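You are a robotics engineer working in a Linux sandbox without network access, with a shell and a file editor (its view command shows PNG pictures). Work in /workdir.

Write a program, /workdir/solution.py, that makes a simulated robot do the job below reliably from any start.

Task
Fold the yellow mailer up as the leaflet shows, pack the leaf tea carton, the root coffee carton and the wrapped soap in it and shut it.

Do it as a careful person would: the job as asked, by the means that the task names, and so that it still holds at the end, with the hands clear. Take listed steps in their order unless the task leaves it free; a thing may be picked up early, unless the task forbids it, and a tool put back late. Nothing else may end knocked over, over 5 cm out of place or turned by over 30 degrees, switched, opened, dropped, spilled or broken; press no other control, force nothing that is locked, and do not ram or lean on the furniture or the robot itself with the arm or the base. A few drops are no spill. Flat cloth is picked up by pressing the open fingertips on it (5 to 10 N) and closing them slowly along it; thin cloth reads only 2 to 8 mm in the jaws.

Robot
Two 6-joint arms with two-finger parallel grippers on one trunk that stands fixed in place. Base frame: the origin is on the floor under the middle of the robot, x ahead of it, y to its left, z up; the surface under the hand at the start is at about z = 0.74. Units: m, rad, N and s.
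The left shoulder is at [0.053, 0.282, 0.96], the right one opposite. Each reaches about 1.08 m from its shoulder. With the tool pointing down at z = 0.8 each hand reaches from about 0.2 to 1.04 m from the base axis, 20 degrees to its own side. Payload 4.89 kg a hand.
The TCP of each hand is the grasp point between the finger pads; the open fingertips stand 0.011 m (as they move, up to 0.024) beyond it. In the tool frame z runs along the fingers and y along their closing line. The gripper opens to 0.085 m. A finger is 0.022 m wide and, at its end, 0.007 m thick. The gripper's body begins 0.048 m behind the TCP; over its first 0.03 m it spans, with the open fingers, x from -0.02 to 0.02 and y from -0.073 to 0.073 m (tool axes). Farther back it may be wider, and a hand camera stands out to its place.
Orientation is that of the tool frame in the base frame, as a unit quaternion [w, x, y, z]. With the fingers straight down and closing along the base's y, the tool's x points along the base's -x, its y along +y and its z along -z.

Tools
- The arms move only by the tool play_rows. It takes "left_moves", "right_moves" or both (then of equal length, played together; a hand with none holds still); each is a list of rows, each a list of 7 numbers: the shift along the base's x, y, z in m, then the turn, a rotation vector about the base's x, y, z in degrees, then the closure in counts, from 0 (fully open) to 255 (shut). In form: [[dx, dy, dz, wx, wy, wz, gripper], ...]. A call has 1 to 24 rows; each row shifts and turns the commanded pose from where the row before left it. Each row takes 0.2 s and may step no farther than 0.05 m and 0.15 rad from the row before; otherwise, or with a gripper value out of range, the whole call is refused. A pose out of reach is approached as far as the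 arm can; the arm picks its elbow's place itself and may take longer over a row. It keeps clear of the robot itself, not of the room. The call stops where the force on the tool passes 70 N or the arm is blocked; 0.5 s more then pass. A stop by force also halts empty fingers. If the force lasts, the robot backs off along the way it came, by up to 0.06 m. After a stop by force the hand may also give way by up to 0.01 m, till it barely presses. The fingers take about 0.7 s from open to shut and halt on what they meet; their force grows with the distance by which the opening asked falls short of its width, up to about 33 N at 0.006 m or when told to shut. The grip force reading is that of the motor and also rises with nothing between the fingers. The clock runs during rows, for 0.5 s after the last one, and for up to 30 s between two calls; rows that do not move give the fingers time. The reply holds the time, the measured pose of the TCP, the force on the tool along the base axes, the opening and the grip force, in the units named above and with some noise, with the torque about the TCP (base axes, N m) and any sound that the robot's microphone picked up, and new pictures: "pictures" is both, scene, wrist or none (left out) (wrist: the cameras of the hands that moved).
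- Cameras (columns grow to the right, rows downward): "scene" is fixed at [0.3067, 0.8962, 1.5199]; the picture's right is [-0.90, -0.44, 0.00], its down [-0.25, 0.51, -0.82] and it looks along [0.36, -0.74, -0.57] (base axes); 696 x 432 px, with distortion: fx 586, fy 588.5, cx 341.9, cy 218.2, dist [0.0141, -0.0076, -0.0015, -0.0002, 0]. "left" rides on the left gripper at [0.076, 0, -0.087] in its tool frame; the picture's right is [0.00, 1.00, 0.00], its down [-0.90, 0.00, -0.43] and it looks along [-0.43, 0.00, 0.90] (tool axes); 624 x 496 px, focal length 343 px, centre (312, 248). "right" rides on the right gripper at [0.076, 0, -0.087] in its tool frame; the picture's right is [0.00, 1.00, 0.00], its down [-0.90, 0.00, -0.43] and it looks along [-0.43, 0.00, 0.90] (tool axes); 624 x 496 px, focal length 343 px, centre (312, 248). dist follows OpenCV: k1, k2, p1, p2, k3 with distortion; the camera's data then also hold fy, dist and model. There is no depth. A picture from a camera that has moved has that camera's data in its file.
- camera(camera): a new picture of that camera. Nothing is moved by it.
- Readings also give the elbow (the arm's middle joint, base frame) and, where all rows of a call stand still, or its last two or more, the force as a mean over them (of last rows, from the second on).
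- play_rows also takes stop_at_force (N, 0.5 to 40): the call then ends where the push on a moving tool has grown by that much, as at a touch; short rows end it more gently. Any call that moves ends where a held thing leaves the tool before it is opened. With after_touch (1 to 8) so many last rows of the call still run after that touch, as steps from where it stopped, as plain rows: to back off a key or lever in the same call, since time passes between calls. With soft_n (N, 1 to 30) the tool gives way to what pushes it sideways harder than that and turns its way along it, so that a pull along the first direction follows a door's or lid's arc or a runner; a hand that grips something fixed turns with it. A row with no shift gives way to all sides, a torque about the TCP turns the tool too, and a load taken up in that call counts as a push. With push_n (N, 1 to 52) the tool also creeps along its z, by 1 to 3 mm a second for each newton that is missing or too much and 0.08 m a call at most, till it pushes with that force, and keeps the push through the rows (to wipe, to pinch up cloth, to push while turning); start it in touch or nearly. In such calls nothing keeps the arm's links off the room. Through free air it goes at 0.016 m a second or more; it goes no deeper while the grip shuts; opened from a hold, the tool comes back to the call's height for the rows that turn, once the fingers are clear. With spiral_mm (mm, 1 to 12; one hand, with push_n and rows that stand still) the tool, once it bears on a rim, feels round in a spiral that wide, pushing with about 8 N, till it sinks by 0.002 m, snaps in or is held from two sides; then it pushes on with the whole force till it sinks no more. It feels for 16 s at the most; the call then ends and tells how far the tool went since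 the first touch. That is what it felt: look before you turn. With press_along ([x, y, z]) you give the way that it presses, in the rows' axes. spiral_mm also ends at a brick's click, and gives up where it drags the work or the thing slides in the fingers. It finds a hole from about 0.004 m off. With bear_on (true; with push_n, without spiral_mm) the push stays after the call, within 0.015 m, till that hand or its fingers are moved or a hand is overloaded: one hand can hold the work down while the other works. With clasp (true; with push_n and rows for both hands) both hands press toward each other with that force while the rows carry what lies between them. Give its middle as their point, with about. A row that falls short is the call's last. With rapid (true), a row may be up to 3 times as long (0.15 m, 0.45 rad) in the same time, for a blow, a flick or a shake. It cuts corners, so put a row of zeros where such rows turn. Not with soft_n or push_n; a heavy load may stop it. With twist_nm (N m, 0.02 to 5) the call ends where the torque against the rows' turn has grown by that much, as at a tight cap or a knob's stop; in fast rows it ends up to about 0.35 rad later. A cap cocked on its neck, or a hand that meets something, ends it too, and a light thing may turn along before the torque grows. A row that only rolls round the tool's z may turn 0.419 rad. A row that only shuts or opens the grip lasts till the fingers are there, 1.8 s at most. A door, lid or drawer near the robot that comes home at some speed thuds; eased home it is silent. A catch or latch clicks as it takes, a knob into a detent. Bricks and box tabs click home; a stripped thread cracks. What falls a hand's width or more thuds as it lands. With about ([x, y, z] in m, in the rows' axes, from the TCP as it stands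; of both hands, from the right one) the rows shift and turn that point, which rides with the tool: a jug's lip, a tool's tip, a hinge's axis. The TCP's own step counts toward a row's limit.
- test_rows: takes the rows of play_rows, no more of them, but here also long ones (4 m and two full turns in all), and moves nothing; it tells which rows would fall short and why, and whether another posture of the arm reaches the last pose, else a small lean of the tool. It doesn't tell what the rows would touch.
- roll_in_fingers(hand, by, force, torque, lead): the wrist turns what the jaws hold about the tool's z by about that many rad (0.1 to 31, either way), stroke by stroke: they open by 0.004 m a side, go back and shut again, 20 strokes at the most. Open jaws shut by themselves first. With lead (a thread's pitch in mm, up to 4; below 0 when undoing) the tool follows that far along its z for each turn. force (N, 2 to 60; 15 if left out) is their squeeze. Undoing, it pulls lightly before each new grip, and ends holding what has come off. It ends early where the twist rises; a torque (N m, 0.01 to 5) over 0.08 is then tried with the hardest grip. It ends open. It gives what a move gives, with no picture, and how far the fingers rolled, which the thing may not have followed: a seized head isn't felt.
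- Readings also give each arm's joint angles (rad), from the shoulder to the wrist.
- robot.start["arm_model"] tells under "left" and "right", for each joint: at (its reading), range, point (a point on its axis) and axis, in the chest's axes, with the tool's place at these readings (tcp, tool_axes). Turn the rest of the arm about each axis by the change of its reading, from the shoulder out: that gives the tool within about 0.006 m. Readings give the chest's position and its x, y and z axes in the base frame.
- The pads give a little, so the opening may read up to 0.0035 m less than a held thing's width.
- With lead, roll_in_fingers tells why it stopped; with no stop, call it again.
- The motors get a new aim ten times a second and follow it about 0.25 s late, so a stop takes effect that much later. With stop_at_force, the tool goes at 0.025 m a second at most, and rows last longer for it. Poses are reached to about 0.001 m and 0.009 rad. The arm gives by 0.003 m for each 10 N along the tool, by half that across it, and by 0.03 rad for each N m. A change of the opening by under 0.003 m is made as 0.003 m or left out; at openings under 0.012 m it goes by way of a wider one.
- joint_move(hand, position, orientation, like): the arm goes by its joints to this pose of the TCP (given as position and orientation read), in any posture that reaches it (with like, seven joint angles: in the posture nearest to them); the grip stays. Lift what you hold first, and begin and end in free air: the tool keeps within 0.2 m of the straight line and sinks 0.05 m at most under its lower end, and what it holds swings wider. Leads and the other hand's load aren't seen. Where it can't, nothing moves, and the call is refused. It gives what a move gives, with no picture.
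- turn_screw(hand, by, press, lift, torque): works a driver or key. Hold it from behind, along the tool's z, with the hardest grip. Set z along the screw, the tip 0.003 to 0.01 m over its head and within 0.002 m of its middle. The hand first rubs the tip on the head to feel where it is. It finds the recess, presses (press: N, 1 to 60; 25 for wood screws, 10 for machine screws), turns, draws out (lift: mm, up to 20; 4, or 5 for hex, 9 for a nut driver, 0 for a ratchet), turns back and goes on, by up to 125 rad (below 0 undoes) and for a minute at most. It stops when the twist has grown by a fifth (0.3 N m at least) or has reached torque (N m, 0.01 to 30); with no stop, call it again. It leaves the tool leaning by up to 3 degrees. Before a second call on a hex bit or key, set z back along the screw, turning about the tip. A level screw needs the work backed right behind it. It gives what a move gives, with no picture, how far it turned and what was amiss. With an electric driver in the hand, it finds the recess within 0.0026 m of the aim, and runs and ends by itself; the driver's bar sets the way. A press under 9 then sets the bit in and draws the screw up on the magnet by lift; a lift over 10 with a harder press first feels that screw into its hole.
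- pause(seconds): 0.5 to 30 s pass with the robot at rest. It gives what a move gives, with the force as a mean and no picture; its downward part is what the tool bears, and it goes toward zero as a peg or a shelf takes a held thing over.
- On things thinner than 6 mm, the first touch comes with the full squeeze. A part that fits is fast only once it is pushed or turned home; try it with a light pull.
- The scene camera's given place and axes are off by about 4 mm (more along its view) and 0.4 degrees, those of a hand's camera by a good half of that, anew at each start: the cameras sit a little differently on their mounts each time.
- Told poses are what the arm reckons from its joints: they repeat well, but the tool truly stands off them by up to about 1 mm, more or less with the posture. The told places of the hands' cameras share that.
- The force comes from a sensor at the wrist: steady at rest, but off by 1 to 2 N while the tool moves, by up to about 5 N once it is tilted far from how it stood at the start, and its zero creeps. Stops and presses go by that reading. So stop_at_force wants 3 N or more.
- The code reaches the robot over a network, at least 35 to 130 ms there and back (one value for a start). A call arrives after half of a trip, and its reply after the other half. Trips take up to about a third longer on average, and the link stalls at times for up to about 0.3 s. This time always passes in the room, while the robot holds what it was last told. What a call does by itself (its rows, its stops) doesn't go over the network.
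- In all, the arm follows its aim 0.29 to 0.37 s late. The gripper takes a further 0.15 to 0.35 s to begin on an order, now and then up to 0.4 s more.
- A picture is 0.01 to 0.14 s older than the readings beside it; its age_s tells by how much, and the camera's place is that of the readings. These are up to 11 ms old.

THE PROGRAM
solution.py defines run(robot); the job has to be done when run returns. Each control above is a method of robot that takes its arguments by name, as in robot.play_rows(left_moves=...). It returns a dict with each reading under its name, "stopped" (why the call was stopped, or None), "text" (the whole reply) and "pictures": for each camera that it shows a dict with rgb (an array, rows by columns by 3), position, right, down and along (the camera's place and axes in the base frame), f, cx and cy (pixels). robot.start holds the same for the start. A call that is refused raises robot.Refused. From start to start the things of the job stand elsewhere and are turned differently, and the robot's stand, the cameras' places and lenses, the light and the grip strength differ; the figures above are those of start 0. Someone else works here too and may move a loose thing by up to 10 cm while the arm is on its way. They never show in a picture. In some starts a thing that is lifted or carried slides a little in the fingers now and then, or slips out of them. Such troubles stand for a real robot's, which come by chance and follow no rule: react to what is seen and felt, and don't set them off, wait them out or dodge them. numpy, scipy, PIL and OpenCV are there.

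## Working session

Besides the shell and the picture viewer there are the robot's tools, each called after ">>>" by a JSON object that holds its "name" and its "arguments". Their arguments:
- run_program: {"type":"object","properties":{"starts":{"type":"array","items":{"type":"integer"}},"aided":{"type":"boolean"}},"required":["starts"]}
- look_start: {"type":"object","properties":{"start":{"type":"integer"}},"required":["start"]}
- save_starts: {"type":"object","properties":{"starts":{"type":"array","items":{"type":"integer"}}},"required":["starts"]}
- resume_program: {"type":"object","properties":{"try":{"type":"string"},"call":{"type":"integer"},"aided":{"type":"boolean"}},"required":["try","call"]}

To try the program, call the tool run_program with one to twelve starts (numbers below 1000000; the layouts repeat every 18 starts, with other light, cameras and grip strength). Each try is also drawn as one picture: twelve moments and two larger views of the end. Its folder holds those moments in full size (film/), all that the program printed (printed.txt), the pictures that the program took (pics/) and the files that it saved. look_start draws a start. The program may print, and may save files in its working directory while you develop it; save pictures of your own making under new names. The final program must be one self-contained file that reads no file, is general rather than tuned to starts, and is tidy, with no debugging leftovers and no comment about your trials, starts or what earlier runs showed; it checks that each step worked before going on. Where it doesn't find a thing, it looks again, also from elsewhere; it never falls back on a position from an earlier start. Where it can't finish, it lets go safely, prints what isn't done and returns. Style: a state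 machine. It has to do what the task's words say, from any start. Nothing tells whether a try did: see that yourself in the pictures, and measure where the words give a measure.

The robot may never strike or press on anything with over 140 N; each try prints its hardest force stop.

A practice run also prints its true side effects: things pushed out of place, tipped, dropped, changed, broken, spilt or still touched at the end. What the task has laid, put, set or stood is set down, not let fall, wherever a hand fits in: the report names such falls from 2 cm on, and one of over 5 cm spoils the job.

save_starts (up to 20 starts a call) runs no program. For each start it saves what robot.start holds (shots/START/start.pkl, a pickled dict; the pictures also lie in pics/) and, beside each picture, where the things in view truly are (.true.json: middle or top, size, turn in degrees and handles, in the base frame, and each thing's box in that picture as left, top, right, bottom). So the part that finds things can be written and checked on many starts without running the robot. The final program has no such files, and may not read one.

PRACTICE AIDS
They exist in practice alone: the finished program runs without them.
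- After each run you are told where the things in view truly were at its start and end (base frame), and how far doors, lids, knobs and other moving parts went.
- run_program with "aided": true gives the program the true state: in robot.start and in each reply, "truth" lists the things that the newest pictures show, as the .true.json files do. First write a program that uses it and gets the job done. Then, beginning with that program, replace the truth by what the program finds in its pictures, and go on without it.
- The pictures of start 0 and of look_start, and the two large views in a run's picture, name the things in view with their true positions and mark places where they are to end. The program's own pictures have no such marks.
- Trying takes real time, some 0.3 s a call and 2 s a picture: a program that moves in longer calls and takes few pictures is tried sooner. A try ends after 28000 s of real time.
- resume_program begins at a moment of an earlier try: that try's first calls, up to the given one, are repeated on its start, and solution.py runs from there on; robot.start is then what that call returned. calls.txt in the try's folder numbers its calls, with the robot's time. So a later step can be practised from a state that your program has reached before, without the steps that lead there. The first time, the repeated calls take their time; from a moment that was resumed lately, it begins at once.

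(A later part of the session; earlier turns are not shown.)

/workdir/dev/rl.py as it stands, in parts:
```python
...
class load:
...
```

```bash
cd /workdir && sed -n 1,60p solution.py; grep -n -E "open\(|pickle|truth|imwrite|np\.load|np\.save|print\(|time\.sleep|TODO|run [0-9]|start [0-9]" solution.py; python3 -m pyflakes solution.py 2>&1 | head; awk 'length>120' solution.py | wc -l
```

```text
"""Fold the yellow mailer, pack tea, coffee and soap in it and shut it.

Lengths are in mm and angles in degrees. The table frame is the base frame raised to the table top.
The mailer's frame lies under the middle of its base, with x toward the lid and y to the left.
"""
import re
from contextlib import suppress
from enum import Enum
from functools import cached_property
from typing import NamedTuple

import cv2
import numpy as np
from scipy import ndimage
from scipy.spatial.transform import Rotation

TABLE_TOP = np.array([0.0, 0.0, 740.0])
HANDS = ("left", "right")
CAMERAS = ("scene", "left", "right")
SIDE = {"left": 1, "right": -1}
OTHER = {"left": "right", "right": "left"}


class StepFailed(Exception):
    """A step did not have the effect that it should have."""


# ---------------------------------------------------------------- geometry

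def vec(*values):
    return np.array(values, float)


def sin(angle):
    return np.sin(np.radians(angle))


def cos(angle):
    return np.cos(np.radians(angle))


def wrap(angle, period=360):
    return (angle + period / 2) % period - period / 2


def turn(x=0.0, y=0.0, z=0.0):
    """Rotation matrix of a rotation vector."""
    return cv2.Rodrigues(np.radians(vec(x, y, z)))[0]


def placed(points, place):
    """Points of a thing's own frame in the table frame; place is its (x, y, yaw)."""
    return points @ turn(z=place[2]).T + vec(place[0], place[1], 0)


def seen_from(points, place):
    """Points of the table frame in the frame of a thing at place."""
    return (points - vec(place[0], place[1], 0)) @ turn(z=place[2])


1559:            print(f"Setback while {state.value}: {trouble}.")
1563:    print(f"Not done: {'; '.join(undone)}." if undone else "The mailer is folded, packed and shut.")
python3.13: No module named pyflakes
0
```

```bash
cd /workdir && python3 - <<'EOF'
import glob,json,cv2,numpy as np
cells=[]
for s,a,b in ((75,327,343),(80,300,316),(80,369,392)):
    fs=sorted(glob.glob(f'/workdir/runs/054_start{s}/pics/*.png'),key=lambda f:int(f.split('/')[-1].split('_')[0]))
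    row=[]
    for f in fs:
        n=int(f.split('/')[-1].split('_')[0])
        if a<=n<=b:
            m=json.load(open(f[:-3]+'json'))
            print(s,f.split('/')[-1],[round(v,3) for v in m['position']])
            if 'scene' in f or m['along'][2]<-0.8 or m['position'][2]<0.9:
                c=cv2.resize(cv2.imread(f),(280,210),interpolation=cv2.INTER_AREA); cv2.putText(c,f'{s} '+f.split('/')[-1][:-4],(4,18),0,0.55,(0,0,255),2); row.append(c)
    row=row[:5]
    while len(row)<5: row.append(0*row[0])
    cells.append(np.hstack(row))
cv2.imwrite('tmp/slips54.png',np.vstack(cells))
EOF
sed -n 325,335p runs/054_start75/calls.txt; echo; sed -n 298,308p runs/054_start80/calls.txt; echo; sed -n 367,380p runs/054_start80/calls.txt
```

```text
75 327_right.png [0.622, -0.311, 0.868]
75 336_scene.png [0.491, 0.404, 1.611]
75 337_left.png [0.671, 0.268, 1.005]
75 338_right.png [0.672, -0.325, 1.006]
75 340_right.png [0.596, -0.287, 1.119]
75 343_right.png [0.622, -0.311, 0.869]
80 300_left.png [0.577, 0.357, 0.869]
80 309_scene.png [0.561, 0.77, 1.409]
80 310_left.png [0.674, 0.33, 1.006]
80 311_right.png [0.675, -0.262, 1.005]
80 313_left.png [0.597, 0.294, 1.119]
80 316_left.png [0.559, 0.312, 0.87]
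80 369_right.png [0.891, -0.278, 0.869]
80 377_scene.png [0.561, 0.77, 1.409]
80 378_left.png [0.673, 0.331, 1.005]
80 379_right.png [0.674, -0.261, 1.006]
80 381_right.png [0.599, -0.226, 1.119]
80 384_right.png [0.884, -0.275, 0.87]
80 389_right.png [0.557, -0.207, 0.861]
80 390_scene.png [0.561, 0.77, 1.409]
80 391_left.png [0.673, 0.33, 1.005]
80 392_right.png [0.557, -0.206, 0.861]
325 512.6 s play_rows
326 514.6 s play_rows
327 515.9 s play_rows
328 515.9 s camera
329 519.4 s play_rows
330 522.1 s play_rows
331 523.4 s play_rows
332 524.5 s play_rows
333 524.6 s camera
334 529.3 s play_rows
335 529.4 s camera

298 468.1 s play_rows
299 471.5 s play_rows
300 473.4 s play_rows
301 474.6 s play_rows
302 474.7 s camera
303 478.3 s play_rows
304 481.1 s play_rows
305 482.4 s play_rows
306 484.0 s play_rows
307 484.0 s camera
308 488.6 s play_rows

367 582.4 s play_rows
368 585.9 s play_rows
369 585.9 s camera
370 588.5 s play_rows
371 588.5 s camera
372 591.0 s play_rows
373 591.0 s camera
374 593.5 s play_rows
375 593.6 s camera
376 597.3 s play_rows
377 600.9 s play_rows
378 601.0 s camera
379 601.0 s camera
380 601.1 s camera
```

View /workdir/tmp/slips54.png

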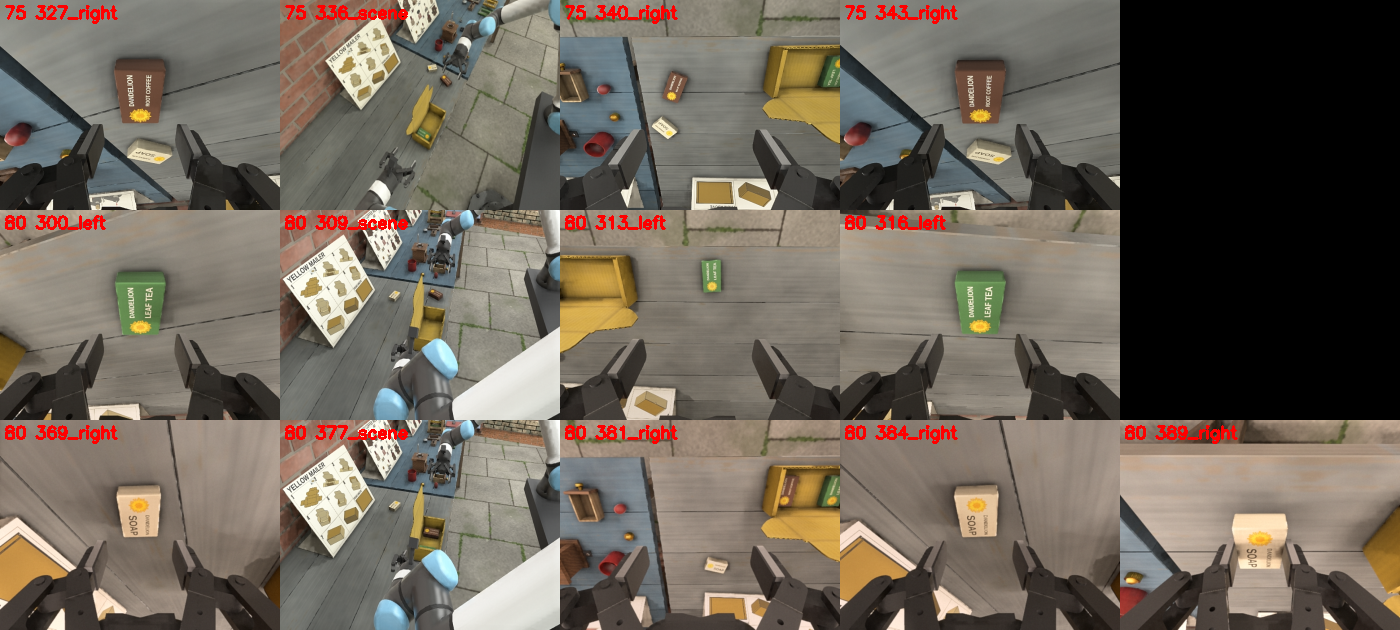

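```bash
cd /workdir && cmp solution.py runs/054_start75/solution.py && cmp solution.py tmp/sol_054.py && python3 -m py_compile solution.py && echo "same as tested" && cat runs/054_start*/printed.txt | sort | uniq -c; grep -n "#" solution.py | grep -v "^[0-9]*:# ---" | grep -i -E "trial|earlier|run |start [0-9]|debug|was seen" | head
```

```text
same as tested
      1 Setback while packing the goods: the leaf tea carton slipped out of the fingers.
      1 Setback while packing the goods: the root coffee carton slipped out of the fingers.
      1 Setback while packing the goods: the wrapped soap slipped out of the fingers.
     12 The mailer is folded, packed and shut.
```

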